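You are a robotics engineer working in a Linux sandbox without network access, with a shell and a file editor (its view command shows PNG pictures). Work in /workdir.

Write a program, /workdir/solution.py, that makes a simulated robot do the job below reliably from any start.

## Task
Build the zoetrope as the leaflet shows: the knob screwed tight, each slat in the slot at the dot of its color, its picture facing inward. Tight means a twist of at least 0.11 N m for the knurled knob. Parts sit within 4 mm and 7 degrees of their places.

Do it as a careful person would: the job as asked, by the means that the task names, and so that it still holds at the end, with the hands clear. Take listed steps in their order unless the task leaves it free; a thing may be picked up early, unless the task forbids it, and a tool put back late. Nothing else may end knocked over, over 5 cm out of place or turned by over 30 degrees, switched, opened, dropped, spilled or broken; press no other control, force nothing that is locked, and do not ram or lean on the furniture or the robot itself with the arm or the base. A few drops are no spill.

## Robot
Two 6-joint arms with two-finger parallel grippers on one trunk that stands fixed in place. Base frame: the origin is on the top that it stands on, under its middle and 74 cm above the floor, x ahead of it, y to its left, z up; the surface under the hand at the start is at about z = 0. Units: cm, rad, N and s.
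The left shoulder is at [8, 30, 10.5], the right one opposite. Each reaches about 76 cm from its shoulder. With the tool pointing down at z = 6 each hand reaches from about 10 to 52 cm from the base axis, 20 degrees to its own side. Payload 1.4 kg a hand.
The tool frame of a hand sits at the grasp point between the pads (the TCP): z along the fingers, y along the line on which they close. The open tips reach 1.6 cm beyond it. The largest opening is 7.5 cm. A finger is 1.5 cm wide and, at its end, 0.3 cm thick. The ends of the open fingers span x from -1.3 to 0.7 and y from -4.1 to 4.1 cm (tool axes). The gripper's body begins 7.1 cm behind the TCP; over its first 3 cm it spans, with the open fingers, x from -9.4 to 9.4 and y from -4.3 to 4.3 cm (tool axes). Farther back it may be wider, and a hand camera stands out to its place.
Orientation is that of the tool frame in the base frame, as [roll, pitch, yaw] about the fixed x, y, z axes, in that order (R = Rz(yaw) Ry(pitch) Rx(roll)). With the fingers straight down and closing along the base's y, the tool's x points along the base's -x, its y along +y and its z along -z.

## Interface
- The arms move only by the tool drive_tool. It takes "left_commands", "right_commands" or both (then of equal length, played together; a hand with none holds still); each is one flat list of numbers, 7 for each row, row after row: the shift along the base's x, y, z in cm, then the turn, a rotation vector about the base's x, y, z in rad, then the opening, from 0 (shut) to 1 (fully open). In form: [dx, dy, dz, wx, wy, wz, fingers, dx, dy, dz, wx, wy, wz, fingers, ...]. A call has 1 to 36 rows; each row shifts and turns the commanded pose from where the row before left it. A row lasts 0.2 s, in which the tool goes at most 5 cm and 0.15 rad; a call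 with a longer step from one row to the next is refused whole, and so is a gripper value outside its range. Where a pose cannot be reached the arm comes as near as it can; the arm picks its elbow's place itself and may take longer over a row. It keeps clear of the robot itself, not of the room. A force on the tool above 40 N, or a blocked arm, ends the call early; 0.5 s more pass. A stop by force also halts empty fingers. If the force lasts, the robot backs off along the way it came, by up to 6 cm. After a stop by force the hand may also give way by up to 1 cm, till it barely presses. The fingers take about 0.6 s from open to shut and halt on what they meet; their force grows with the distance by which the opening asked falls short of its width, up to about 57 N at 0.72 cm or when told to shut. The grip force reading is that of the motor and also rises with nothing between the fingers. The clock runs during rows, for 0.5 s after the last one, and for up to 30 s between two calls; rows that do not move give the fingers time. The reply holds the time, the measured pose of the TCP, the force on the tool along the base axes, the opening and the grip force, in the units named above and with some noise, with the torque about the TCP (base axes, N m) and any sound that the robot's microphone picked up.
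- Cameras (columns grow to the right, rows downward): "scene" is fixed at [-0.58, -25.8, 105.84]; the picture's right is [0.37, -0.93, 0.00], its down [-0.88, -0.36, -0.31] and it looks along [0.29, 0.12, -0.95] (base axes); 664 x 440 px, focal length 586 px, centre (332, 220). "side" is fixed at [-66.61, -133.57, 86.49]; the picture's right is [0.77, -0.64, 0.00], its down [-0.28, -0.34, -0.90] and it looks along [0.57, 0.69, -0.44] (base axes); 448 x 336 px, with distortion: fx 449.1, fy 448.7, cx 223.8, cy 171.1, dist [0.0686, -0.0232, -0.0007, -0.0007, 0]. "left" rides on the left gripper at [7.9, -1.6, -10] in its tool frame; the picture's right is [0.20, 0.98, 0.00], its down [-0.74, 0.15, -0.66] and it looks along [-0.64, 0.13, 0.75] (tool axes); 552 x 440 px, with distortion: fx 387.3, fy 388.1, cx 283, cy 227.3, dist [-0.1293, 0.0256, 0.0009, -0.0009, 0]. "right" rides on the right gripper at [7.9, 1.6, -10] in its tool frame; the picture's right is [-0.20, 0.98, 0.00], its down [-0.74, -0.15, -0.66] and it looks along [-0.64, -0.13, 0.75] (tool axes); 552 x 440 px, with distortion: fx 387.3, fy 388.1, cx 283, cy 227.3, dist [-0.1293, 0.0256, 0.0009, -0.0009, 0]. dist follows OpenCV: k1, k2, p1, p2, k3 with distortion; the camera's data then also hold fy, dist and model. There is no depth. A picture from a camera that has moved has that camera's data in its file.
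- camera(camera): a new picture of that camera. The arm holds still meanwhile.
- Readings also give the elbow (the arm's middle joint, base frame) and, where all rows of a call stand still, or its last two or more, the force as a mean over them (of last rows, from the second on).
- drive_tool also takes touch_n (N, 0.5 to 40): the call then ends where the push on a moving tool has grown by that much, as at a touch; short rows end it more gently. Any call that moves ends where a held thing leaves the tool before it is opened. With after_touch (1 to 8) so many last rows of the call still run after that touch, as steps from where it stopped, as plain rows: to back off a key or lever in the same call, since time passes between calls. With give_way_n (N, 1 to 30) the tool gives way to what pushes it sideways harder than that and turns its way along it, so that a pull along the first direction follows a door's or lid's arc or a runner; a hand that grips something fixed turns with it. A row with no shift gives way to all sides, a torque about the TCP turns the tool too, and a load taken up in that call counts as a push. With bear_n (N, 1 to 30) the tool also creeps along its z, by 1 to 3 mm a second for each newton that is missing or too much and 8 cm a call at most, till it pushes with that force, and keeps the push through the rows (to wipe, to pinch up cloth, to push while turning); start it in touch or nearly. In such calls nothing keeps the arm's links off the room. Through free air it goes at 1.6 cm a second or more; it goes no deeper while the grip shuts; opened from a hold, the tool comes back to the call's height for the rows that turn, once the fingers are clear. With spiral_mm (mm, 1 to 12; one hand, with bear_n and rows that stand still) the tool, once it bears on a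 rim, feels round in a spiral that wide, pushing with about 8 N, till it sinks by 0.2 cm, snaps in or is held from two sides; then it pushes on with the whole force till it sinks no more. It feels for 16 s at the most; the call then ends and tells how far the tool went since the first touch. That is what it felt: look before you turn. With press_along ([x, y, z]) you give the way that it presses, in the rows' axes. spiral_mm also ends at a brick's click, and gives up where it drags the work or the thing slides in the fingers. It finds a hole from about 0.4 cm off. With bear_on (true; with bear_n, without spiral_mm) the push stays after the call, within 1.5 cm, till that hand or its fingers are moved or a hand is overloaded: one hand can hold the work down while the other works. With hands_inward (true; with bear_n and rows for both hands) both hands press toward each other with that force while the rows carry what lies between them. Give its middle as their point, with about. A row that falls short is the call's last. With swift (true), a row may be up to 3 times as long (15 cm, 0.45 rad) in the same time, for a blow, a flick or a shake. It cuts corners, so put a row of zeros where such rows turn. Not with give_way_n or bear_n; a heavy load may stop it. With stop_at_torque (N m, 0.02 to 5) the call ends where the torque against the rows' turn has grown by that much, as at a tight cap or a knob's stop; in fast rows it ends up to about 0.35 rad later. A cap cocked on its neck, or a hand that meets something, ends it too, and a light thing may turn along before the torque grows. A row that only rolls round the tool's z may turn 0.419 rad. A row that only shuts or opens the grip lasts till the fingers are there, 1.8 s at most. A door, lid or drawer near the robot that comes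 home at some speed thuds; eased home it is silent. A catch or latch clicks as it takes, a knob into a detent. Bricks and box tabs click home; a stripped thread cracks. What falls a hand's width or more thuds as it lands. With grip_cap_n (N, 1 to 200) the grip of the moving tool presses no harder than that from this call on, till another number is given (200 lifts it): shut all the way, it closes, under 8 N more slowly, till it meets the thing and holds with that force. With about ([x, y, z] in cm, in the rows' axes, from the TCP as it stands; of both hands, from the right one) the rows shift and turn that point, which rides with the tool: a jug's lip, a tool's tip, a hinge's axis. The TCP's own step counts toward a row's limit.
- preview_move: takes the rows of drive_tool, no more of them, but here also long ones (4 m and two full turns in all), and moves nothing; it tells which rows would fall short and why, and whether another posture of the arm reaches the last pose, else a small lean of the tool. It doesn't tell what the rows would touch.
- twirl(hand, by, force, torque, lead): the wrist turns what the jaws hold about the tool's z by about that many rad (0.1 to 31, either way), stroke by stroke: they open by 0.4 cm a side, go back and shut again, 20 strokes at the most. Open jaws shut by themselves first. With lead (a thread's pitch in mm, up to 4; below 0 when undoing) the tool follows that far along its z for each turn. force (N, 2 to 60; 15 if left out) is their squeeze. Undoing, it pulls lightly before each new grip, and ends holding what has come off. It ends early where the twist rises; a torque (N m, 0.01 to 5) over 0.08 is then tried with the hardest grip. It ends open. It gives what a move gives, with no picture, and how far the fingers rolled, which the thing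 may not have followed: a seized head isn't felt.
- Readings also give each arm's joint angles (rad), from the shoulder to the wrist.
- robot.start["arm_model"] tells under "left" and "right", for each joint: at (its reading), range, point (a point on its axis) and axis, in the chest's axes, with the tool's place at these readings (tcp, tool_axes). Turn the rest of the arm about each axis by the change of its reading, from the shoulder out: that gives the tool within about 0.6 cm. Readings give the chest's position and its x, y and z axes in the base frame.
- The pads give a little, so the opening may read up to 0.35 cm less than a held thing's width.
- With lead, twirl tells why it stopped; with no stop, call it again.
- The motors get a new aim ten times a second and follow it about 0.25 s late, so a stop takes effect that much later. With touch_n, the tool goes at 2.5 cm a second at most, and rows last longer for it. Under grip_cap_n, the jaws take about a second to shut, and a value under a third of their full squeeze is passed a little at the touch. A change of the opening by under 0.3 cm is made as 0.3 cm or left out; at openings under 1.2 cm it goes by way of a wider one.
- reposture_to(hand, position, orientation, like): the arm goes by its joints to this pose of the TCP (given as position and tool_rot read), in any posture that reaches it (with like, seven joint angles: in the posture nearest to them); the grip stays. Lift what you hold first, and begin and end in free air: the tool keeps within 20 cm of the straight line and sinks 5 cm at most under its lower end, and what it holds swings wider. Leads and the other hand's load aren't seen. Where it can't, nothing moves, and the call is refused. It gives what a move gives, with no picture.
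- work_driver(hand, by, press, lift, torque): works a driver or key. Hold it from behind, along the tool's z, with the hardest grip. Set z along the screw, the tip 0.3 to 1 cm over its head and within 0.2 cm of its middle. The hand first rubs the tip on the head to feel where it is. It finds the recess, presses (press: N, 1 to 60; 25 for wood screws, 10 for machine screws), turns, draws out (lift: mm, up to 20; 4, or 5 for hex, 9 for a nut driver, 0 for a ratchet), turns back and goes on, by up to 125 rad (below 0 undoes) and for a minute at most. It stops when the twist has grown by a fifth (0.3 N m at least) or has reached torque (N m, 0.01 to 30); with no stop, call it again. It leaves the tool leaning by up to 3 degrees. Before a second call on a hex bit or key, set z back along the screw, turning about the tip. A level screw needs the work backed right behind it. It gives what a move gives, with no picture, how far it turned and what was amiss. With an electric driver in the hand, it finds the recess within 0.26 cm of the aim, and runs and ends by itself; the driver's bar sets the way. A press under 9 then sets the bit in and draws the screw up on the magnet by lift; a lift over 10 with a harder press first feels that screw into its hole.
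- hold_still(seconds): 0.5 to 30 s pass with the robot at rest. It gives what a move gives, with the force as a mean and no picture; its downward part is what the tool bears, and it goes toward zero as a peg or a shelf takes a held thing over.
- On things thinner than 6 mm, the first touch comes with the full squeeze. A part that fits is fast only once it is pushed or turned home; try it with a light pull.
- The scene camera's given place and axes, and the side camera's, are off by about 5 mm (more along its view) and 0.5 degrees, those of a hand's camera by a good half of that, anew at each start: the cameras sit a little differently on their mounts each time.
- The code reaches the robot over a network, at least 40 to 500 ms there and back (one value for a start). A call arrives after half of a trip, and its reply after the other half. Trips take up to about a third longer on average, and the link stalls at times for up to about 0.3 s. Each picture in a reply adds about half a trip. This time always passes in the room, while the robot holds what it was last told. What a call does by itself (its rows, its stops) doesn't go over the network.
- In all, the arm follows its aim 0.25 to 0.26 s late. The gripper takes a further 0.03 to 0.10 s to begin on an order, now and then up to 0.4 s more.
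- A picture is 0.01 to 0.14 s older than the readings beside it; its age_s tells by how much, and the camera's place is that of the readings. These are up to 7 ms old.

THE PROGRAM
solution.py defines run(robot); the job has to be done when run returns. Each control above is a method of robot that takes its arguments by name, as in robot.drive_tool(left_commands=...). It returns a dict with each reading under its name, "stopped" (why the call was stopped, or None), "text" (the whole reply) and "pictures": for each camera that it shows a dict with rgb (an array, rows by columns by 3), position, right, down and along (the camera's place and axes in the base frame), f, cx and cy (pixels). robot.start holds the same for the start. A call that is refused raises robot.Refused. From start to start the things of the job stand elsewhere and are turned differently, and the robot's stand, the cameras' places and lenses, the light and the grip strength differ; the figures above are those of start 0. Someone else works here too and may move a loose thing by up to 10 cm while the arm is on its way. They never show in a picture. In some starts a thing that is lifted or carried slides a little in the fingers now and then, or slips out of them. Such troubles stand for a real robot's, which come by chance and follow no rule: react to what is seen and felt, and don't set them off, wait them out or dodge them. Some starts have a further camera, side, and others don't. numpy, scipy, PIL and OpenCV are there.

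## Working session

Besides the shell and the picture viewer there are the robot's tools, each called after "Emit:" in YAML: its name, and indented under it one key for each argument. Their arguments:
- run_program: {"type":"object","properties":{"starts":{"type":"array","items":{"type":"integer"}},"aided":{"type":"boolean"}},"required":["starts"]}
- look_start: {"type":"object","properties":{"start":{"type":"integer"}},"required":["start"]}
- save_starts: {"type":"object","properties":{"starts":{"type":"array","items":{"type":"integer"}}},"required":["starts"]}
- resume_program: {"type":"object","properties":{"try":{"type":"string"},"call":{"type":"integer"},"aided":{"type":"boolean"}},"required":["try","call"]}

Start 0 reads:
t: 0.0
left_position: [39.78, 29.79, 13.52]
left_tool_rot: [-3.137, 0.0, -3.138]
left_wrist_force: [-0.5, 0.0, -0.1]
left_torque: [0.0, -0.02, 0.02]
left_opening: 7.5
left_gripper_force: 0.1
left_joint angles: [0.003, 0.436, 0.0, 1.251, 1.454, 1.566, 0.007]
left_elbow: [19.11, 29.99, 34.4]
right_position: [39.7, -29.79, 13.12]
right_tool_rot: [3.138, -0.004, 3.14]
right_wrist_force: [0.2, 0.8, -0.2]
right_torque: [0.0, 0.01, -0.01]
right_opening: 7.5
right_gripper_force: 0.1
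right_joint angles: [0.003, 0.436, 0.0, 1.269, 1.442, 1.567, 0.007]
right_elbow: [19.09, -29.9, 34.42]
chest position: [-0.01, 0.0, 10.5]
chest axes: [[1.0, 0.0, 0.0], [0.0, 1.0, 0.0], [0.0, 0.0, 1.0]]
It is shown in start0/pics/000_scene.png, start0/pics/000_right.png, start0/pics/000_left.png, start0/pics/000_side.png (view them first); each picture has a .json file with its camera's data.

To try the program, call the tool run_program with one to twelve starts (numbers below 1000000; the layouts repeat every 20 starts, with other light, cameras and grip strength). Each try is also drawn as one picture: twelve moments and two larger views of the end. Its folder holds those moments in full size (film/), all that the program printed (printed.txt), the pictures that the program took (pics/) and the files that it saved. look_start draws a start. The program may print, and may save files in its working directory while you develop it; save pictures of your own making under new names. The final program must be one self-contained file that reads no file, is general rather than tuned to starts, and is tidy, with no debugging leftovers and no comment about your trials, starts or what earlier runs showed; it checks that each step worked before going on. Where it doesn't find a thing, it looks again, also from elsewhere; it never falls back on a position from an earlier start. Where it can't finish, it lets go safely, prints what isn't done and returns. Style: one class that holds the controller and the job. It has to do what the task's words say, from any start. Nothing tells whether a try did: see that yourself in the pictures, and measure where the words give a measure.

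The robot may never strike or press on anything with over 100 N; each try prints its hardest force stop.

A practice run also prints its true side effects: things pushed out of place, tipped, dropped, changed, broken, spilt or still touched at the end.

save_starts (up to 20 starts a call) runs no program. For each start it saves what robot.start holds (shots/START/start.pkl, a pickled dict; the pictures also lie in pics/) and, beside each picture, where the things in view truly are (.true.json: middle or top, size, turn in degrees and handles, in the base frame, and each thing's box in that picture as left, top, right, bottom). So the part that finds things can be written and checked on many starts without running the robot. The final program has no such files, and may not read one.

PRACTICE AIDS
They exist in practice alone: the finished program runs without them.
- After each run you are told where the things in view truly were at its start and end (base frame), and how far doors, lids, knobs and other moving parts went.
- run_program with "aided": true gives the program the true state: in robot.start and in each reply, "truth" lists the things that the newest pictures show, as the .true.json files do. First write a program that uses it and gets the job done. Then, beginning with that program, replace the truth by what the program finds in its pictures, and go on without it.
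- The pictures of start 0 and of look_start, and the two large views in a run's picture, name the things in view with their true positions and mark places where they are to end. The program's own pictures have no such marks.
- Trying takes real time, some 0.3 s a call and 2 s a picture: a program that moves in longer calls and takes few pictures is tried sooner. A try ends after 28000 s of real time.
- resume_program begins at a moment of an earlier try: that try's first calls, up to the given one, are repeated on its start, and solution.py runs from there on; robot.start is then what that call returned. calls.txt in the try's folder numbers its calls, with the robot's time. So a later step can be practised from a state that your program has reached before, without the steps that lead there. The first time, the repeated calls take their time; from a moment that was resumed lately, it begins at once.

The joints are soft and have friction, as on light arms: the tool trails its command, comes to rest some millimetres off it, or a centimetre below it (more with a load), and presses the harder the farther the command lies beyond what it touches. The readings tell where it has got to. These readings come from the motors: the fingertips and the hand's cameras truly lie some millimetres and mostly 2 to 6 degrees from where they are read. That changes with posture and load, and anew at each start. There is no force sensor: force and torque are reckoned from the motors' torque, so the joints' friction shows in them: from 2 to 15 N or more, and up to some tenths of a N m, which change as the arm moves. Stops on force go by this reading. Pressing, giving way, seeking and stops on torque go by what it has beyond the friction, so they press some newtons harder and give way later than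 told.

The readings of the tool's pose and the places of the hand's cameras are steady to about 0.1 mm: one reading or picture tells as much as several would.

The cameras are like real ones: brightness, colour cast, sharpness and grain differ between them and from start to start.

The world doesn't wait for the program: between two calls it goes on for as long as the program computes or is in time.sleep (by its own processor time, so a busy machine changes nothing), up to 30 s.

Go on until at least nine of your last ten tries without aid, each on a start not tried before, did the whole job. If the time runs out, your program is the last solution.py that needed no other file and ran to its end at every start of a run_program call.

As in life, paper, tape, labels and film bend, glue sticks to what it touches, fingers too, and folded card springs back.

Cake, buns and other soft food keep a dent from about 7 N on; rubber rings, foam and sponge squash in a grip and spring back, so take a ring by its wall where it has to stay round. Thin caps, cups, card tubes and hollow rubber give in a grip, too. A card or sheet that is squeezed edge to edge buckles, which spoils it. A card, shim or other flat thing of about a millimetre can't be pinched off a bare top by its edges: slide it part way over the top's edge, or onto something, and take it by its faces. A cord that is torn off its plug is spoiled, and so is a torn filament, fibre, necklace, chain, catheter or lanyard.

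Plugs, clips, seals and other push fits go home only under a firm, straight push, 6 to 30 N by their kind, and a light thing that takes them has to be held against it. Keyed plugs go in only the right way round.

```bash
cd /workdir; ls -laR . | head -50; for f in start0/pics/*.json; do echo $f; cat $f; echo; done; nproc; free -g; python3 -c "import cv2, scipy, numpy; print(cv2.__version__, scipy.__version__, numpy.__version__)"
```

```text
.:
total 16
drwxr-xr-x  4 agent agent 4096 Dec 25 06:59 .
drwxr-xr-x 22 root  root  4096 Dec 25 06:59 ..
drwxr-xr-x  2 agent agent 4096 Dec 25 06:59 pics
drwxr-xr-x  3 agent agent 4096 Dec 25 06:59 start0

./pics:
total 8
drwxr-xr-x 2 agent agent 4096 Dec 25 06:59 .
drwxr-xr-x 4 agent agent 4096 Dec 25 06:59 ..

./start0:
total 12
drwxr-xr-x 3 agent agent 4096 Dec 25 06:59 .
drwxr-xr-x 4 agent agent 4096 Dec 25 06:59 ..
drwxr-xr-x 2 agent agent 4096 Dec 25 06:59 pics

./start0/pics:
total 1324
drwxr-xr-x 2 agent agent   4096 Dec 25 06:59 .
drwxr-xr-x 3 agent agent   4096 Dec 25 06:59 ..
-rw-r--r-- 1 agent agent    275 Jan  1  1970 000_left.json
-rw-r--r-- 1 agent agent 267685 Jan  1  1970 000_left.png
-rw-r--r-- 1 agent agent    274 Jan  1  1970 000_right.json
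-rw-r--r-- 1 agent agent 334545 Jan  1  1970 000_right.png
-rw-r--r-- 1 agent agent    194 Jan  1  1970 000_scene.json
-rw-r--r-- 1 agent agent 484202 Jan  1  1970 000_scene.png
-rw-r--r-- 1 agent agent    277 Jan  1  1970 000_side.json
-rw-r--r-- 1 agent agent 234420 Jan  1  1970 000_side.png
start0/pics/000_left.json
{"position": [31.89, 28.21, 23.55], "right": [-0.2056, 0.9786, -0.0039], "down": [0.7387, 0.1578, 0.6553], "along": [0.6418, 0.1318, -0.7554], "f": 387.3, "cx": 283.0, "cy": 227.3, "fy": 388.1, "dist": [-0.1293, 0.0256, 0.0009, -0.0009, 0], "model": "radial", "age_s": 0.117}
start0/pics/000_right.json
{"position": [31.79, -28.09, 23.16], "right": [0.2055, 0.9787, 0.002], "down": [0.742, -0.1572, 0.6517], "along": [0.6381, -0.1324, -0.7584], "f": 387.3, "cx": 283.0, "cy": 227.3, "fy": 388.1, "dist": [-0.1293, 0.0256, 0.0009, -0.0009, 0], "model": "radial", "age_s": 0.104}
start0/pics/000_scene.json
{"position": [-0.58, -25.8, 105.84], "right": [0.3735, -0.9276, 0.0], "down": [-0.8826, -0.3553, -0.308], "along": [0.2857, 0.115, -0.9514], "f": 585.9, "cx": 332.0, "cy": 220.0, "age_s": 0.122}
start0/pics/000_side.json
{"position": [-66.61, -133.57, 86.49], "right": [0.7725, -0.635, 0.0], "down": [-0.2782, -0.3384, -0.8989], "along": [0.5708, 0.6945, -0.4381], "f": 449.1, "cx": 223.8, "cy": 171.1, "fy": 448.7, "dist": [0.0686, -0.0232, -0.0007, -0.0007, 0], "model": "radial", "age_s": 0.128}
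2
               total        used        free      shared  buff/cache   available
Mem:               3           0           3           0           0           3
Swap:              0           0           0
4.12.0 1.16.1 2.3.5
```

View /workdir/start0/pics/000_scene.png

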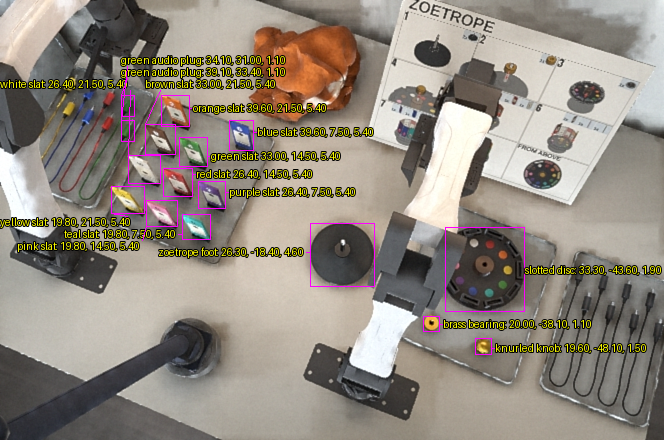

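View /workdir/start0/pics/000_right.png

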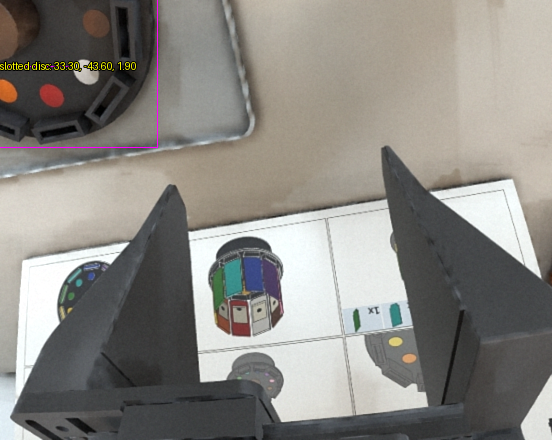

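View /workdir/start0/pics/000_left.png

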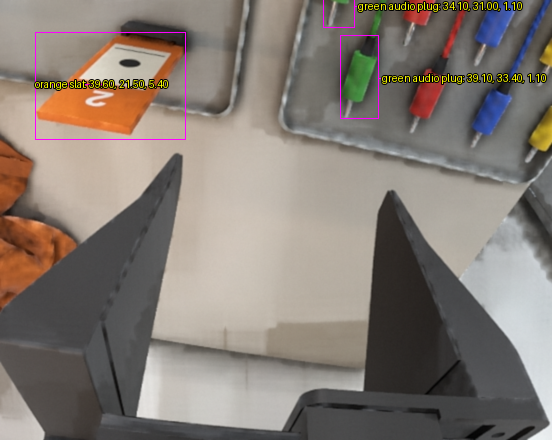

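View /workdir/start0/pics/000_side.png

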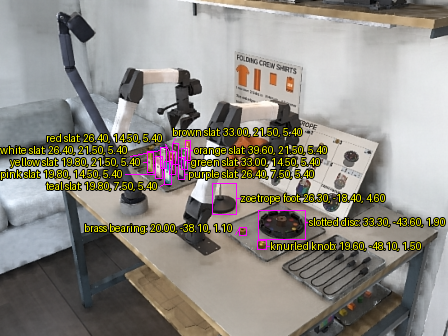

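Emit:
save_starts:
  starts: [0,1,2,3,4,5,6,7,8,9,10,11,12,13,14,15,16,17,18,19]

```text
shots/0: start.pkl, pics/000_scene.true.json, pics/000_right.true.json, pics/000_left.true.json, pics/000_side.true.json
shots/1: start.pkl, pics/000_scene.true.json, pics/000_right.true.json, pics/000_left.true.json, pics/000_side.true.json
shots/2: start.pkl, pics/000_scene.true.json, pics/000_right.true.json, pics/000_left.true.json, pics/000_side.true.json
shots/3: start.pkl, pics/000_scene.true.json, pics/000_right.true.json, pics/000_left.true.json, pics/000_side.true.json
shots/4: start.pkl, pics/000_scene.true.json, pics/000_right.true.json, pics/000_left.true.json, pics/000_side.true.json
shots/5: start.pkl, pics/000_scene.true.json, pics/000_right.true.json, pics/000_left.true.json, pics/000_side.true.json
shots/6: start.pkl, pics/000_scene.true.json, pics/000_right.true.json, pics/000_left.true.json, pics/000_side.true.json
shots/7: start.pkl, pics/000_scene.true.json, pics/000_right.true.json, pics/000_left.true.json, pics/000_side.true.json
shots/8: start.pkl, pics/000_scene.true.json, pics/000_right.true.json, pics/000_left.true.json, pics/000_side.true.json
shots/9: start.pkl, pics/000_scene.true.json, pics/000_right.true.json, pics/000_left.true.json, pics/000_side.true.json
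shots/10: start.pkl, pics/000_scene.true.json, pics/000_right.true.json, pics/000_left.true.json, pics/000_side.true.json
shots/11: start.pkl, pics/000_scene.true.json, pics/000_right.true.json, pics/000_left.true.json, pics/000_side.true.json
shots/12: start.pkl, pics/000_scene.true.json, pics/000_right.true.json, pics/000_left.true.json, pics/000_side.true.json
shots/13: start.pkl, pics/000_scene.true.json, pics/000_right.true.json, pics/000_left.true.json, pics/000_side.true.json
shots/14: start.pkl, pics/000_scene.true.json, pics/000_right.true.json, pics/000_left.true.json, pics/000_side.true.json
shots/15: start.pkl, pics/000_scene.true.json, pics/000_right.true.json, pics/000_left.true.json, pics/000_side.true.json
shots/16: start.pkl, pics/000_scene.true.json, pics/000_right.true.json, pics/000_left.true.json, pics/000_side.true.json
shots/17: start.pkl, pics/000_scene.true.json, pics/000_right.true.json, pics/000_left.true.json, pics/000_side.true.json
shots/18: start.pkl, pics/000_scene.true.json, pics/000_right.true.json, pics/000_left.true.json, pics/000_side.true.json
shots/19: start.pkl, pics/000_scene.true.json, pics/000_right.true.json, pics/000_left.true.json, pics/000_side.true.json
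```

```bash
cd /workdir; ls shots/0 shots/0/pics; cat shots/0/pics/000_scene.true.json; python3 -c "
import pickle
d=pickle.load(open('shots/0/start.pkl','rb'))
for k,v in d.items():
    if k=='pictures':
        for c,p in v.items(): print(c,{a:(b if a!='rgb' else b.shape) for a,b in p.items()})
    else: print(k,':',v)
"
```

```text
shots/0:
pics
start.pkl

shots/0/pics:
000_left.json
000_left.png
000_left.true.json
000_right.json
000_right.png
000_right.true.json
000_scene.json
000_scene.png
000_scene.true.json
000_side.json
000_side.png
000_side.true.json
{"time_s": 0.0, "things": [{"name": "zoetrope foot", "centre": [26.3, -18.4, 4.6], "size": [12.0, 12.0, 9.2], "yaw": -7.0, "tilt": 0, "foot_top_z": [0.0, 9.2], "box": [310, 223, 374, 286]}, {"name": "brass bearing", "centre": [20.0, -38.1, 1.1], "size": [2.6, 2.5, 1.4], "yaw": 88.0, "tilt": 0, "foot_top_z": [0.4, 1.8], "box": [423, 316, 439, 331]}, {"name": "slotted disc", "centre": [33.3, -43.6, 1.9], "size": [16.0, 16.0, 3.0], "yaw": -92.0, "tilt": 0, "foot_top_z": [0.4, 3.4], "box": [445, 227, 524, 311]}, {"name": "red slat", "centre": [26.4, 14.5, 5.4], "size": [3.8, 0.4, 10.0], "yaw": -90.0, "tilt": 3, "foot_top_z": [0.4, 10.4], "box": [163, 168, 192, 196]}, {"name": "orange slat", "centre": [39.6, 21.5, 5.4], "size": [3.8, 0.4, 10.0], "yaw": -90.0, "tilt": 3, "foot_top_z": [0.4, 10.4], "box": [161, 95, 189, 126]}, {"name": "yellow slat", "centre": [19.8, 21.5, 5.4], "size": [3.8, 0.4, 10.0], "yaw": -90.0, "tilt": 3, "foot_top_z": [0.4, 10.4], "box": [111, 186, 144, 213]}, {"name": "green slat", "centre": [33.0, 14.5, 5.4], "size": [3.8, 0.4, 10.0], "yaw": -90.0, "tilt": 3, "foot_top_z": [0.4, 10.4], "box": [179, 137, 207, 166]}, {"name": "teal slat", "centre": [19.8, 7.5, 5.4], "size": [3.8, 0.4, 10.0], "yaw":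 -90.0, "tilt": 3, "foot_top_z": [0.4, 10.4], "box": [182, 214, 210, 239]}, {"name": "blue slat", "centre": [39.6, 7.5, 5.4], "size": [3.8, 0.4, 10.0], "yaw": -90.0, "tilt": 3, "foot_top_z": [0.4, 10.4], "box": [229, 120, 253, 150]}, {"name": "purple slat", "centre": [26.4, 7.5, 5.4], "size": [3.8, 0.4, 10.0], "yaw": -90.0, "tilt": 3, "foot_top_z": [0.4, 10.4], "box": [198, 181, 225, 208]}, {"name": "pink slat", "centre": [19.8, 14.5, 5.4], "size": [3.8, 0.4, 10.0], "yaw": -90.0, "tilt": 3, "foot_top_z": [0.4, 10.4], "box": [146, 200, 177, 226]}, {"name": "brown slat", "centre": [33.0, 21.5, 5.4], "size": [3.8, 0.4, 10.0], "yaw": -90.0, "tilt": 3, "foot_top_z": [0.4, 10.4], "box": [145, 124, 175, 154]}, {"name": "white slat", "centre": [26.4, 21.5, 5.4], "size": [3.8, 0.4, 10.0], "yaw": -90.0, "tilt": 3, "foot_top_z": [0.4, 10.4], "box": [128, 155, 160, 183]}, {"name": "knurled knob", "centre": [19.6, -48.1, 1.5], "size": [2.6, 2.6, 2.1], "yaw": 88.0, "tilt": 0, "foot_top_z": [0.4, 2.5], "box": [475, 338, 491, 354]}, {"name": "green audio plug", "centre": [39.1, 33.4, 1.1], "size": [1.3, 1.3, 5.0], "yaw": 90.0, "tilt": 90, "foot_top_z": [0.4, 1.8], "box": [121, 95, 134, 116]}, {"name": "green audio plug", "centre": [34.1, 31.0, 1.1], "size": [1.3, 1.3, 5.0], "yaw": 90.0, "tilt": 90, "foot_top_z": [0.4, 1.7], "box": [121, 120, 134, 141]}]}stopped : None
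text : t: 0.0
left_position: [39.78, 29.79, 13.52]
left_tool_rot: [-3.137, 0.0, -3.138]
left_wrist_force: [-0.5, 0.0, -0.1]
left_torque: [0.0, -0.02, 0.02]
left_opening: 7.5
left_gripper_force: 0.1
left_joint angles: [0.003, 0.436, 0.0, 1.251, 1.454, 1.566, 0.007]
left_elbow: [19.11, 29.99, 34.4]
right_position: [39.7, -29.79, 13.12]
right_tool_rot: [3.138, -0.004, 3.14]
right_wrist_force: [0.2, 0.8, -0.2]
right_torque: [0.0, 0.01, -0.01]
right_opening: 7.5
right_gripper_force: 0.1
right_joint angles: [0.003, 0.436, 0.0, 1.269, 1.442, 1.567, 0.007]
right_elbow: [19.09, -29.9, 34.42]
chest position: [-0.01, 0.0, 10.5]
chest axes: [[1.0, 0.0, 0.0], [0.0, 1.0, 0.0], [0.0, 0.0, 1.0]]
t : 0.0
left_position : [39.78, 29.79, 13.52]
left_tool_rot : [-3.137, 0.0, -3.138]
left_wrist_force : [-0.5, 0.0, -0.1]
left_torque : [0.0, -0.02, 0.02]
left_opening : 7.5
left_gripper_force : 0.1
left_joint angles : [0.003, 0.436, 0.0, 1.251, 1.454, 1.566, 0.007]
left_elbow : [19.11, 29.99, 34.4]
right_position : [39.7, -29.79, 13.12]
right_tool_rot : [3.138, -0.004, 3.14]
right_wrist_force : [0.2, 0.8, -0.2]
right_torque : [0.0, 0.01, -0.01]
right_opening : 7.5
right_gripper_force : 0.1
right_joint angles : [0.003, 0.436, 0.0, 1.269, 1.442, 1.567, 0.007]
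right_elbow : [19.09, -29.9, 34.42]
chest position : [-0.01, 0.0, 10.5]
chest axes : [[1.0, 0.0, 0.0], [0.0, 1.0, 0.0], [0.0, 0.0, 1.0]]
scene {'position': array([ -0.58, -25.8 , 105.84]), 'right': array([ 0.3735, -0.9276,  0.    ]), 'down': array([-0.8826, -0.3553, -0.308 ]), 'along': array([ 0.2857,  0.115 , -0.9514]), 'f': 585.9, 'cx': 332.0, 'cy': 220.0, 'age_s': 0.122, 'rgb': (440, 664, 3)}
right {'position': array([ 31.79, -28.09,  23.16]), 'right': array([0.2055, 0.9787, 0.002 ]), 'down': array([ 0.742 , -0.1572,  0.6517]), 'along': array([ 0.6381, -0.1324, -0.7584]), 'f': 387.3, 'cx': 283.0, 'cy': 227.3, 'fy': 388.1, 'dist': array([-0.1293,  0.0256,  0.0009, -0.0009,  0.    ]), 'model': 'radial', 'age_s': 0.104, 'rgb': (440, 552, 3)}
left {'position': array([31.89, 28.21, 23.55]), 'right': array([-0.2056,  0.9786, -0.0039]), 'down': array([0.7387, 0.1578, 0.6553]), 'along': array([ 0.6418,  0.1318, -0.7554]), 'f': 387.3, 'cx': 283.0, 'cy': 227.3, 'fy': 388.1, 'dist': array([-0.1293,  0.0256,  0.0009, -0.0009,  0.    ]), 'model': 'radial', 'age_s': 0.117, 'rgb': (440, 552, 3)}
side {'position': array([ -66.61, -133.57,   86.49]), 'right': array([ 0.7725, -0.635 ,  0.    ]), 'down': array([-0.2782, -0.3384, -0.8989]), 'along': array([ 0.5708,  0.6945, -0.4381]), 'f': 449.1, 'cx': 223.8, 'cy': 171.1, 'fy': 448.7, 'dist': array([ 0.0686, -0.0232, -0.0007, -0.0007,  0.    ]), 'model': 'radial', 'age_s': 0.128, 'rgb': (336, 448, 3)}
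arm_model : {'left': {'at': [0.00297, 0.43581, 0.0, 1.25123, 1.45368, 1.56608, 0.00628], 'range': [[-2.58309, 3.01942], [-1.53589, 2.05949], [0.0, 0.0], [0.03491, 3.05433], [-1.53589, 1.53589], [0.03491, 3.10669], [-2.05949, 2.05949]], 'point': [[6.0, 30.0, -4.09], [8.0, 29.99, 0.0], [8.0, 29.99, 0.0], [19.14, 29.96, 23.94], [44.17, 29.88, 27.05], [48.13, 29.87, 19.66], [44.18, 29.87, 16.12]], 'axis': [[0.0, 0.0, -1.0], [0.003, 1.0, 0.0], [0.0, 0.0, 0.0], [0.003, 1.0, 0.0], [0.003, 1.0, 0.0], [1.0, -0.003, 0.0008], [-0.0008, 0.0047, 1.0]], 'slides': [False, False, False, False, False, False, False], 'tcp': [39.79, 29.79, 3.02], 'tool_axes': [[-1.0, -0.0033, -0.0008], [-0.0033, 1.0, -0.0047], [0.0008, -0.0047, -1.0]]}, 'right': {'at': [0.00419, 0.43546, 0.0, 1.26885, 1.44147, 1.56783, 0.00681], 'range': [[-2.58309, 3.01942], [-1.53589, 2.05949], [0.0, 0.0], [0.03491, 3.05433], [-1.53589, 1.53589], [0.03491, 3.10669], [-2.05949, 2.05949]], 'point': [[6.0, -30.0, -4.09], [8.0, -29.99, 0.0], [8.0, -29.99, 0.0], [19.14, -29.94, 23.94], [44.22, -29.84, 26.63], [48.14, -29.82, 19.21], [44.17, -29.83, 15.7]], 'axis': [[0.0, 0.0, 1.0], [-0.0042, 1.0, 0.0], [0.0, 0.0, 0.0], [-0.0042, 1.0, 0.0], [-0.0042, 1.0, 0.0], [-1.0, -0.0042, 0.0043], [-0.0043, 0.0029, -1.0]], 'slides': [False, False, False, False, False, False, False], 'tcp': [39.71, -29.78, 2.61], 'tool_axes': [[-1.0, 0.0026, 0.0043], [0.0026, 1.0, 0.0029], [-0.0043, 0.0029, -1.0]]}}
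```

```bash
cd /workdir; mkdir -p v; python3 -c "
import cv2, numpy as np
for g in range(5):
    ims=[cv2.imread(f'shots/{i}/pics/000_scene.png') for i in range(g*4,g*4+4)]
    print([i.shape for i in ims])
    ims=[cv2.resize(i,(996,660),interpolation=cv2.INTER_CUBIC) for i in ims]
    cv2.imwrite(f'v/scenes{g}.png',np.vstack([np.hstack(ims[:2]),np.hstack(ims[2:])]))
"
```

```text
[(440, 664, 3), (440, 664, 3), (440, 664, 3), (440, 664, 3)]
[(440, 664, 3), (440, 664, 3), (440, 664, 3), (440, 664, 3)]
[(440, 664, 3), (440, 664, 3), (440, 664, 3), (440, 664, 3)]
[(440, 664, 3), (440, 664, 3), (440, 664, 3), (440, 664, 3)]
[(440, 664, 3), (440, 664, 3), (440, 664, 3), (440, 664, 3)]
```

View /workdir/v/scenes0.png

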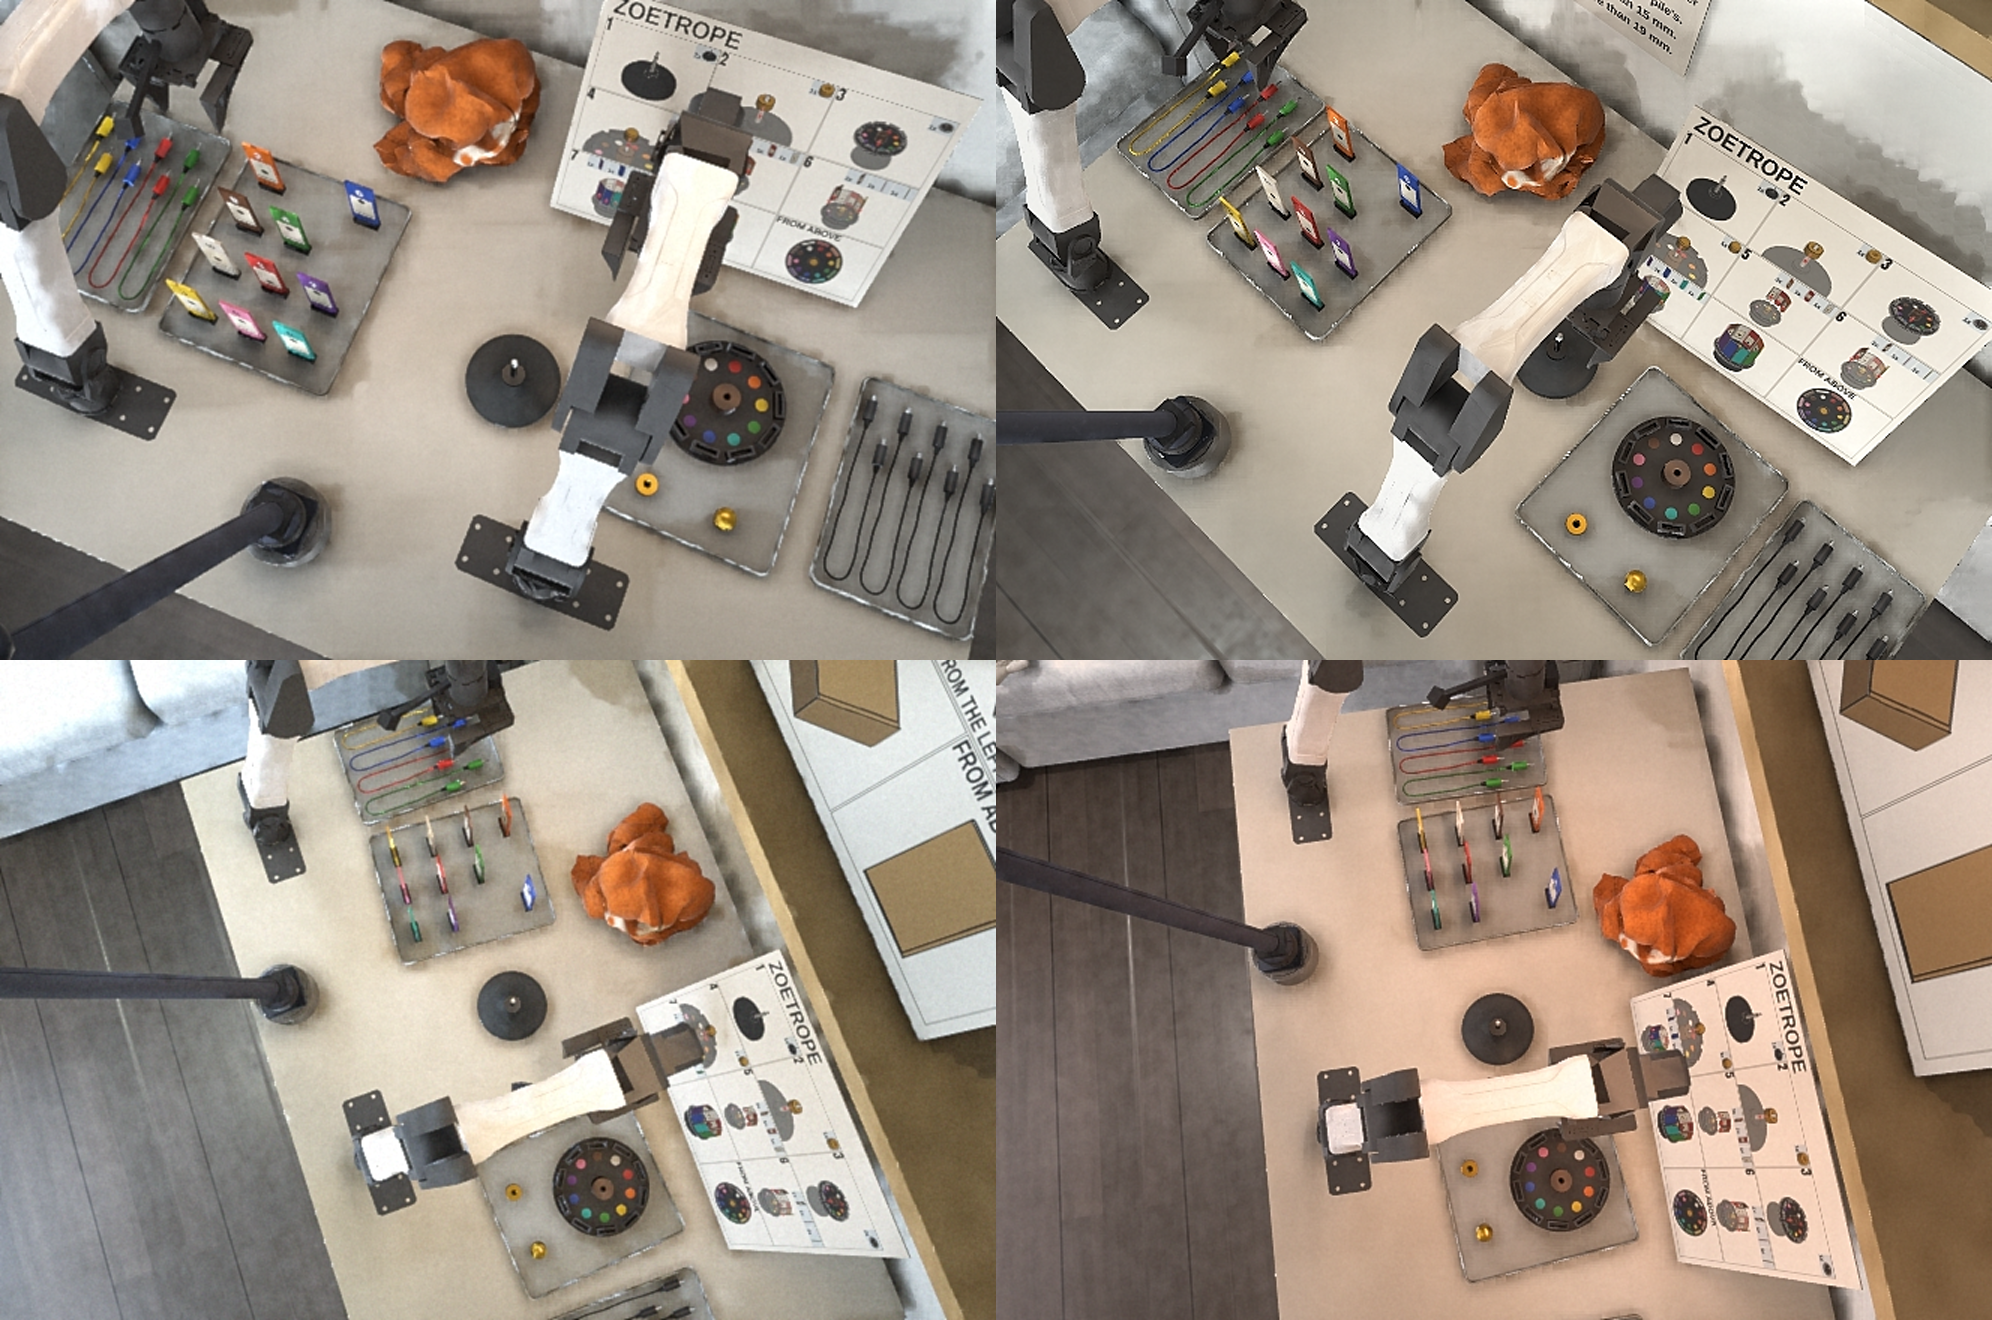

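```bash
cd /workdir; python3 -c "
import json,pickle
for i in range(20):
    t=json.load(open(f'shots/{i}/pics/000_scene.true.json'))['things']
    d=pickle.load(open(f'shots/{i}/start.pkl','rb'))
    sl=[x for x in t if 'slat' in x['name']]
    print(i, d['left_position'],d['right_position'], list(d['pictures']), d['pictures']['scene']['position'], d['pictures']['scene']['f'])
    print('   ', '; '.join(f\"{x['name']} {x['centre']} y{x['yaw']} s{x['size']}\" for x in t if x['name'] in ('zoetrope foot','brass bearing','slotted disc','knurled knob')))
    print('   ', len(sl), sl[0]['size'], '; '.join(f\"{x['name'][:-5]} {x['centre'][0]},{x['centre'][1]} y{x['yaw']:.0f} t{x['tilt']}\" for x in sl))
    print('   other', set(x['name'] for x in t if 'slat' not in x['name'] and x['name'] not in ('zoetrope foot','brass bearing','slotted disc','knurled knob')))
"
```

```text
0 [39.78, 29.79, 13.52] [39.7, -29.79, 13.12] ['scene', 'right', 'left', 'side'] [ -0.58 -25.8  105.84] 585.9
    zoetrope foot [26.3, -18.4, 4.6] y-7.0 s[12.0, 12.0, 9.2]; brass bearing [20.0, -38.1, 1.1] y88.0 s[2.6, 2.5, 1.4]; slotted disc [33.3, -43.6, 1.9] y-92.0 s[16.0, 16.0, 3.0]; knurled knob [19.6, -48.1, 1.5] y88.0 s[2.6, 2.6, 2.1]
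    10 [3.8, 0.4, 10.0] red 26.4,14.5 y-90 t3; orange 39.6,21.5 y-90 t3; yellow 19.8,21.5 y-90 t3; green 33.0,14.5 y-90 t3; teal 19.8,7.5 y-90 t3; blue 39.6,7.5 y-90 t3; purple 26.4,7.5 y-90 t3; pink 19.8,14.5 y-90 t3; brown 33.0,21.5 y-90 t3; white 26.4,21.5 y-90 t3
   other {'green audio plug'}
1 [39.78, 29.76, 13.77] [39.95, -29.8, 13.08] ['scene', 'right', 'left', 'side'] [  8.88 -45.71 109.42] 554.9
    zoetrope foot [41.3, -28.0, 4.6] y85.0 s[12.0, 12.0, 9.2]; brass bearing [25.7, -44.9, 1.1] y88.0 s[2.6, 2.5, 1.4]; slotted disc [39.1, -50.3, 1.9] y-92.0 s[16.0, 16.0, 3.0]; knurled knob [25.4, -54.9, 1.5] y88.0 s[2.6, 2.6, 2.1]
    10 [3.8, 0.4, 10.0] red 31.4,9.5 y-90 t3; orange 44.6,16.5 y-90 t3; yellow 24.8,16.5 y-90 t3; green 38.0,9.5 y-90 t3; teal 24.8,2.5 y-90 t3; blue 44.6,2.5 y-90 t3; purple 31.4,2.5 y-90 t3; pink 24.8,9.5 y-90 t3; brown 38.0,16.5 y-90 t3; white 31.4,16.5 y-90 t3
   other {'green audio plug', 'red audio plug'}
2 [39.86, 29.8, 13.14] [39.87, -29.81, 13.09] ['scene', 'right', 'left', 'side'] [ 29.25 -26.13 114.66] 448.2
    zoetrope foot [35.3, -14.6, 4.6] y22.0 s[12.0, 12.0, 9.2]; brass bearing [25.0, -43.6, 1.1] y94.0 s[2.6, 2.5, 1.4]; slotted disc [38.8, -47.7, 1.9] y-86.0 s[16.0, 16.0, 3.0]; knurled knob [25.6, -53.6, 1.5] y94.0 s[2.6, 2.6, 2.1]
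    10 [3.8, 0.4, 10.0] red 31.4,9.6 y-94 t3; orange 45.0,15.7 y-94 t3; yellow 25.3,17.0 y-94 t3; green 38.0,9.2 y-94 t3; teal 24.3,3.1 y-94 t3; blue 44.1,1.7 y-94 t3; purple 30.9,2.6 y-94 t3; pink 24.8,10.1 y-94 t3; brown 38.5,16.1 y-94 t3; white 31.9,16.6 y-94 t3
   other {'green audio plug', 'red audio plug'}
3 [39.83, 29.78, 13.12] [39.85, -29.8, 13.04] ['scene', 'right', 'left', 'side'] [ 30.21 -30.65 110.54] 446.4
    zoetrope foot [33.1, -17.5, 4.6] y143.0 s[12.0, 12.0, 9.2]; brass bearing [25.4, -39.0, 1.1] y95.0 s[2.6, 2.5, 1.4]; slotted disc [39.3, -42.7, 1.9] y-85.0 s[16.0, 16.0, 3.0]; knurled knob [26.3, -48.9, 1.5] y95.0 s[2.6, 2.6, 2.1]
    10 [3.8, 0.4, 10.0] red 32.1,9.9 y-88 t3; orange 45.0,17.4 y-88 t3; yellow 25.3,16.6 y-88 t3; green 38.7,10.2 y-88 t3; teal 25.8,2.6 y-88 t3; blue 45.6,3.4 y-88 t3; purple 32.4,2.9 y-88 t3; pink 25.5,9.6 y-88 t3; brown 38.4,17.2 y-88 t3; white 31.9,16.9 y-88 t3
   other {'green audio plug', 'red audio plug'}
4 [39.87, 29.78, 13.1] [39.86, -29.79, 13.06] ['scene', 'right', 'left', 'side'] [  5.15 -30.13 110.04] 552.2
    zoetrope foot [23.9, -9.3, 4.6] y8.0 s[12.0, 12.0, 9.2]; brass bearing [20.0, -35.6, 1.1] y79.0 s[2.6, 2.5, 1.4]; slotted disc [32.2, -43.2, 1.9] y-101.0 s[16.0, 16.0, 3.0]; knurled knob [18.0, -45.4, 1.5] y79.0 s[2.6, 2.6, 2.1]
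    10 [3.8, 0.4, 10.0] red 25.1,15.3 y-90 t3; orange 38.3,22.3 y-90 t3; yellow 18.5,22.3 y-90 t3; green 31.7,15.3 y-90 t3; teal 18.5,8.3 y-90 t3; blue 38.3,8.3 y-90 t3; purple 25.1,8.3 y-90 t3; pink 18.5,15.3 y-90 t3; brown 31.7,22.3 y-90 t3; white 25.1,22.3 y-90 t3
   other {'green audio plug'}
5 [39.8, 29.78, 13.33] [39.84, -29.82, 13.06] ['scene', 'right', 'left', 'side'] [ -4.98 -45.35 143.36] 604.4
    zoetrope foot [29.1, -18.7, 4.6] y-124.0 s[12.0, 12.0, 9.2]; brass bearing [26.0, -42.5, 1.1] y84.0 s[2.6, 2.5, 1.4]; slotted disc [38.9, -48.9, 1.9] y-96.0 s[16.0, 16.0, 3.0]; knurled knob [24.9, -52.4, 1.5] y84.0 s[2.6, 2.6, 2.1]
    10 [3.8, 0.4, 10.0] red 28.3,9.9 y-88 t3; orange 41.4,17.3 y-88 t3; yellow 21.6,16.7 y-88 t3; green 34.9,10.1 y-88 t3; teal 21.9,2.7 y-88 t3; blue 41.7,3.3 y-88 t3; purple 28.5,2.9 y-88 t3; pink 21.8,9.7 y-88 t3; brown 34.8,17.1 y-88 t3; white 28.2,16.9 y-88 t3
   other {'green audio plug', 'red audio plug'}
6 [39.85, 29.79, 13.12] [39.78, -29.75, 13.07] ['scene', 'right', 'left', 'side'] [  1.04  -4.95 107.8 ] 604.4
    zoetrope foot [31.0, -15.4, 4.6] y78.0 s[12.0, 12.0, 9.2]; brass bearing [19.0, -34.6, 1.1] y93.0 s[2.6, 2.5, 1.4]; slotted disc [32.8, -38.9, 1.9] y-87.0 s[16.0, 16.0, 3.0]; knurled knob [19.5, -44.6, 1.5] y93.0 s[2.6, 2.6, 2.1]
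    10 [3.8, 0.4, 10.0] red 26.4,19.5 y-90 t3; orange 39.6,26.5 y-90 t3; yellow 19.8,26.5 y-90 t3; green 33.0,19.5 y-90 t3; teal 19.8,12.5 y-90 t3; blue 39.6,12.5 y-90 t3; purple 26.4,12.5 y-90 t3; pink 19.8,19.5 y-90 t3; brown 33.0,26.5 y-90 t3; white 26.4,26.5 y-90 t3
   other {'green audio plug'}
7 [39.87, 29.8, 13.14] [39.86, -29.8, 13.06] ['scene', 'right', 'left', 'side'] [ 30.49 -34.42 143.03] 581.5
    zoetrope foot [34.8, -21.0, 4.6] y-152.0 s[12.0, 12.0, 9.2]; brass bearing [19.4, -40.1, 1.1] y93.0 s[2.6, 2.5, 1.4]; slotted disc [33.1, -44.4, 1.9] y-87.0 s[16.0, 16.0, 3.0]; knurled knob [19.9, -50.1, 1.5] y93.0 s[2.6, 2.6, 2.1]
    10 [3.8, 0.4, 10.0] red 26.1,14.6 y-88 t3; orange 39.0,22.1 y-88 t3; yellow 19.2,21.4 y-88 t3; green 32.7,14.9 y-88 t3; teal 19.7,7.4 y-88 t3; blue 39.5,8.1 y-88 t3; purple 26.3,7.7 y-88 t3; pink 19.5,14.4 y-88 t3; brown 32.4,21.9 y-88 t3; white 25.8,21.6 y-88 t3
   other {'green audio plug'}
8 [39.7, 29.79, 13.25] [39.92, -29.81, 13.07] ['scene', 'right', 'left', 'side'] [ 28.72 -39.68 146.28] 552.5
    zoetrope foot [34.0, -18.6, 4.6] y-61.0 s[12.0, 12.0, 9.2]; brass bearing [24.0, -40.6, 1.1] y88.0 s[2.6, 2.5, 1.4]; slotted disc [37.3, -46.1, 1.9] y-92.0 s[16.0, 16.0, 3.0]; knurled knob [23.6, -50.6, 1.5] y88.0 s[2.6, 2.6, 2.1]
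    10 [3.8, 0.4, 10.0] red 28.5,10.2 y-91 t3; orange 41.8,17.1 y-91 t3; yellow 22.0,17.3 y-91 t3; green 35.1,10.1 y-91 t3; teal 21.8,3.3 y-91 t3; blue 41.6,3.1 y-91 t3; purple 28.4,3.2 y-91 t3; pink 21.9,10.3 y-91 t3; brown 35.2,17.1 y-91 t3; white 28.6,17.2 y-91 t3
   other {'green audio plug', 'red audio plug'}
9 [39.81, 29.79, 13.35] [39.89, -29.78, 13.07] ['scene', 'right', 'left', 'side'] [ 34.84   5.32 109.03] 429.1
    zoetrope foot [41.9, -15.4, 4.6] y-12.0 s[12.0, 12.0, 9.2]; brass bearing [25.7, -31.3, 1.1] y88.0 s[2.6, 2.5, 1.4]; slotted disc [39.0, -36.8, 1.9] y-92.0 s[16.0, 16.0, 3.0]; knurled knob [25.3, -41.2, 1.5] y88.0 s[2.6, 2.6, 2.1]
    10 [3.8, 0.4, 10.0] red 31.0,19.4 y-92 t3; orange 44.4,26.0 y-92 t3; yellow 24.6,26.6 y-92 t3; green 37.6,19.2 y-92 t3; teal 24.2,12.6 y-92 t3; blue 44.0,12.0 y-92 t3; purple 30.8,12.4 y-92 t3; pink 24.4,19.6 y-92 t3; brown 37.8,26.2 y-92 t3; white 31.2,26.4 y-92 t3
   other {'zoetrope tray', 'green audio plug'}
10 [39.25, 29.5, 11.95] [39.88, -29.83, 13.08] ['scene', 'right', 'left', 'side'] [ 42.21  -5.11 107.29] 545.3
    zoetrope foot [30.4, -7.9, 4.6] y37.0 s[12.0, 12.0, 9.2]; brass bearing [25.0, -34.5, 1.1] y90.0 s[2.6, 2.5, 1.4]; slotted disc [38.5, -39.5, 1.9] y-90.0 s[16.0, 16.0, 3.0]; knurled knob [25.0, -44.5, 1.5] y90.0 s[2.6, 2.6, 2.1]
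    10 [3.8, 0.4, 10.0] red 32.0,19.2 y-89 t3; orange 45.1,26.4 y-89 t3; yellow 25.3,26.1 y-89 t3; green 38.6,19.3 y-89 t3; teal 25.6,12.1 y-89 t3; blue 45.4,12.4 y-89 t3; purple 32.2,12.2 y-89 t3; pink 25.4,19.1 y-89 t3; brown 38.3,26.3 y-89 t0; white 31.9,26.2 y-89 t3
   other {'green audio plug'}
11 [39.73, 29.81, 13.22] [39.82, -29.84, 13.09] ['scene', 'right', 'left', 'side'] [ -5.3  -44.1  143.48] 604.4
    zoetrope foot [34.9, -15.2, 4.6] y175.0 s[12.0, 12.0, 9.2]; brass bearing [24.7, -42.7, 1.1] y91.0 s[2.6, 2.5, 1.4]; slotted disc [38.3, -47.4, 1.9] y-89.0 s[16.0, 16.0, 3.0]; knurled knob [24.9, -52.7, 1.5] y91.0 s[2.6, 2.6, 2.1]
    10 [3.8, 0.4, 10.0] red 31.0,10.0 y-94 t3; orange 44.6,16.2 y-94 t3; yellow 24.8,17.4 y-94 t3; green 37.6,9.6 y-94 t3; teal 24.0,3.4 y-94 t3; blue 43.8,2.2 y-94 t3; purple 30.6,3.0 y-94 t3; pink 24.4,10.4 y-94 t3; brown 38.0,16.6 y-94 t3; white 31.4,17.0 y-94 t3
   other {'green audio plug', 'red audio plug'}
12 [39.86, 29.81, 12.63] [39.82, -29.77, 13.07] ['scene', 'right', 'left', 'side'] [-10.66 -24.98 106.68] 599.1
    zoetrope foot [25.8, -21.7, 4.6] y-178.0 s[12.0, 12.0, 9.2]; brass bearing [18.5, -38.4, 1.1] y92.0 s[2.6, 2.5, 1.4]; slotted disc [32.1, -43.0, 1.9] y-88.0 s[16.0, 16.0, 3.0]; knurled knob [18.8, -48.4, 1.5] y92.0 s[2.6, 2.6, 2.1]
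    10 [3.8, 0.4, 10.0] red 26.4,14.5 y-90 t3; orange 39.6,21.5 y-90 t3; yellow 19.8,21.5 y-90 t3; green 33.0,14.5 y-90 t3; teal 19.8,7.5 y-90 t3; blue 39.6,7.5 y-90 t3; purple 26.4,7.5 y-90 t3; pink 19.8,14.5 y-90 t3; brown 33.0,21.5 y-90 t3; white 26.4,21.5 y-90 t3
   other {'green audio plug'}
13 [39.81, 29.82, 13.15] [39.84, -29.82, 13.09] ['scene', 'right', 'left', 'side'] [ -3.54 -41.04 138.67] 604.4
    zoetrope foot [36.9, -7.8, 4.6] y-148.0 s[12.0, 12.0, 9.2]; brass bearing [25.6, -36.4, 1.1] y89.0 s[2.6, 2.5, 1.4]; slotted disc [39.0, -41.6, 1.9] y-91.0 s[16.0, 16.0, 3.0]; knurled knob [25.4, -46.4, 1.5] y89.0 s[2.6, 2.6, 2.1]
    10 [3.8, 0.4, 10.0] red 31.4,14.5 y-90 t3; orange 44.6,21.5 y-90 t3; yellow 24.8,21.5 y-90 t3; green 38.0,14.5 y-90 t3; teal 24.8,7.5 y-90 t3; blue 44.6,7.5 y-90 t3; purple 31.4,7.5 y-90 t3; pink 24.8,14.5 y-90 t3; brown 38.0,21.5 y-90 t3; white 31.4,21.5 y-90 t3
   other {'green audio plug', 'red audio plug'}
14 [39.88, 29.79, 13.09] [39.76, -29.8, 13.06] ['scene', 'right', 'left', 'side'] [  5.98 -20.71 108.85] 604.4
    zoetrope foot [25.1, -18.4, 4.6] y-6.0 s[12.0, 12.0, 9.2]; brass bearing [19.3, -40.3, 1.1] y89.0 s[2.6, 2.5, 1.4]; slotted disc [32.8, -45.6, 1.9] y-91.0 s[16.0, 16.0, 3.0]; knurled knob [19.2, -50.3, 1.5] y89.0 s[2.6, 2.6, 2.1]
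    10 [3.8, 0.4, 10.0] red 26.7,14.4 y-93 t3; orange 40.2,20.7 y-93 t3; yellow 20.5,21.8 y-93 t3; green 33.2,14.1 y-93 t3; teal 19.7,7.8 y-93 t3; blue 39.4,6.7 y-93 t3; purple 26.3,7.4 y-93 t3; pink 20.1,14.8 y-93 t3; brown 33.6,21.1 y-93 t3; white 27.0,21.4 y-93 t3
   other {'green audio plug'}
15 [39.9, 29.78, 13.26] [39.77, -29.78, 13.16] ['scene', 'right', 'left', 'side'] [  5.26  -3.74 108.55] 527.2
    zoetrope foot [33.9, -28.6, 4.6] y-103.0 s[12.0, 12.0, 9.2]; brass bearing [25.6, -45.3, 1.1] y92.0 s[2.6, 2.5, 1.4]; slotted disc [39.2, -49.9, 1.9] y-88.0 s[16.0, 16.0, 3.0]; knurled knob [25.9, -55.3, 1.5] y92.0 s[2.6, 2.6, 2.1]
    10 [3.8, 0.4, 10.0] red 30.6,9.9 y-91 t3; orange 43.9,16.7 y-91 t3; yellow 24.1,16.9 y-91 t3; green 37.2,9.8 y-91 t3; teal 24.0,2.9 y-91 t3; blue 43.8,2.7 y-91 t3; purple 30.6,2.9 y-91 t3; pink 24.0,9.9 y-91 t3; brown 37.3,16.8 y-91 t3; white 30.7,16.9 y-91 t3
   other {'green audio plug', 'red audio plug'}
16 [39.84, 29.74, 12.84] [39.86, -29.74, 13.08] ['scene', 'right', 'left', 'side'] [ 28.88 -37.3  145.09] 560.9
    zoetrope foot [35.9, -17.7, 4.6] y132.0 s[12.0, 12.0, 9.2]; brass bearing [20.0, -39.4, 1.1] y90.0 s[2.6, 2.5, 1.4]; slotted disc [33.5, -44.4, 1.9] y-90.0 s[16.0, 16.0, 3.0]; knurled knob [20.0, -49.4, 1.5] y90.0 s[2.6, 2.6, 2.1]
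    10 [3.8, 0.4, 10.0] red 26.4,14.5 y-90 t3; orange 39.6,21.5 y-90 t3; yellow 19.8,21.5 y-90 t3; green 33.0,14.5 y-90 t3; teal 19.8,7.5 y-90 t3; blue 39.6,7.5 y-90 t3; purple 26.4,7.5 y-90 t3; pink 19.8,14.5 y-90 t3; brown 33.0,21.5 y-90 t3; white 26.4,21.5 y-90 t3
   other {'green audio plug'}
17 [39.73, 29.79, 13.23] [39.89, -29.83, 13.1] ['scene', 'right', 'left', 'side'] [ -7.05 -25.25 107.15] 604.4
    zoetrope foot [21.3, -18.0, 4.6] y-22.0 s[12.0, 12.0, 9.2]; brass bearing [21.0, -41.8, 1.1] y84.0 s[2.6, 2.5, 1.4]; slotted disc [33.8, -48.2, 1.9] y-96.0 s[16.0, 16.0, 3.0]; knurled knob [19.9, -51.7, 1.5] y84.0 s[2.6, 2.6, 2.1]
    10 [3.8, 0.4, 10.0] red 26.4,9.5 y-90 t3; orange 39.6,16.5 y-90 t3; yellow 19.8,16.5 y-90 t3; green 33.0,9.5 y-90 t3; teal 19.8,2.5 y-90 t3; blue 39.6,2.5 y-90 t3; purple 26.4,2.5 y-90 t3; pink 19.8,9.5 y-90 t3; brown 33.0,16.5 y-90 t3; white 26.4,16.5 y-90 t3
   other {'green audio plug', 'red audio plug'}
18 [39.79, 29.79, 13.54] [40.02, -29.82, 13.03] ['scene', 'right', 'left', 'side'] [ 22.02 -43.31 149.59] 604.4
    zoetrope foot [39.0, -13.4, 4.6] y-118.0 s[12.0, 12.0, 9.2]; brass bearing [24.5, -42.1, 1.1] y93.0 s[2.6, 2.5, 1.4]; slotted disc [38.2, -46.4, 1.9] y-87.0 s[16.0, 16.0, 3.0]; knurled knob [24.9, -52.0, 1.5] y93.0 s[2.6, 2.6, 2.1]
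    10 [3.8, 0.4, 10.0] red 32.0,9.4 y-88 t3; orange 44.9,17.0 y-88 t3; yellow 25.1,16.1 y-88 t3; green 38.6,9.7 y-88 t3; teal 25.7,2.1 y-88 t3; blue 45.5,3.0 y-88 t3; purple 32.3,2.4 y-88 t3; pink 25.4,9.1 y-88 t3; brown 38.3,16.7 y-88 t3; white 31.7,16.4 y-88 t3
   other {'green audio plug', 'red audio plug'}
19 [39.87, 29.78, 12.24] [39.71, -29.85, 13.11] ['scene', 'right', 'left', 'side'] [ -9.04 -20.09 103.94] 604.4
    zoetrope foot [26.9, -21.2, 4.6] y-157.0 s[12.0, 12.0, 9.2]; brass bearing [20.4, -38.8, 1.1] y87.0 s[2.6, 2.5, 1.4]; slotted disc [33.6, -44.5, 1.9] y-93.0 s[16.0, 16.0, 3.0]; knurled knob [19.8, -48.8, 1.5] y87.0 s[2.6, 2.6, 2.1]
    10 [3.8, 0.4, 10.0] red 25.9,14.4 y-92 t3; orange 39.4,20.9 y-92 t3; yellow 19.6,21.6 y-92 t3; green 32.5,14.2 y-92 t3; teal 19.1,7.6 y-92 t3; blue 38.9,6.9 y-92 t3; purple 25.7,7.4 y-92 t3; pink 19.3,14.6 y-92 t3; brown 32.8,21.2 y-92 t3; white 26.2,21.4 y-92 t3
   other {'green audio plug'}
```

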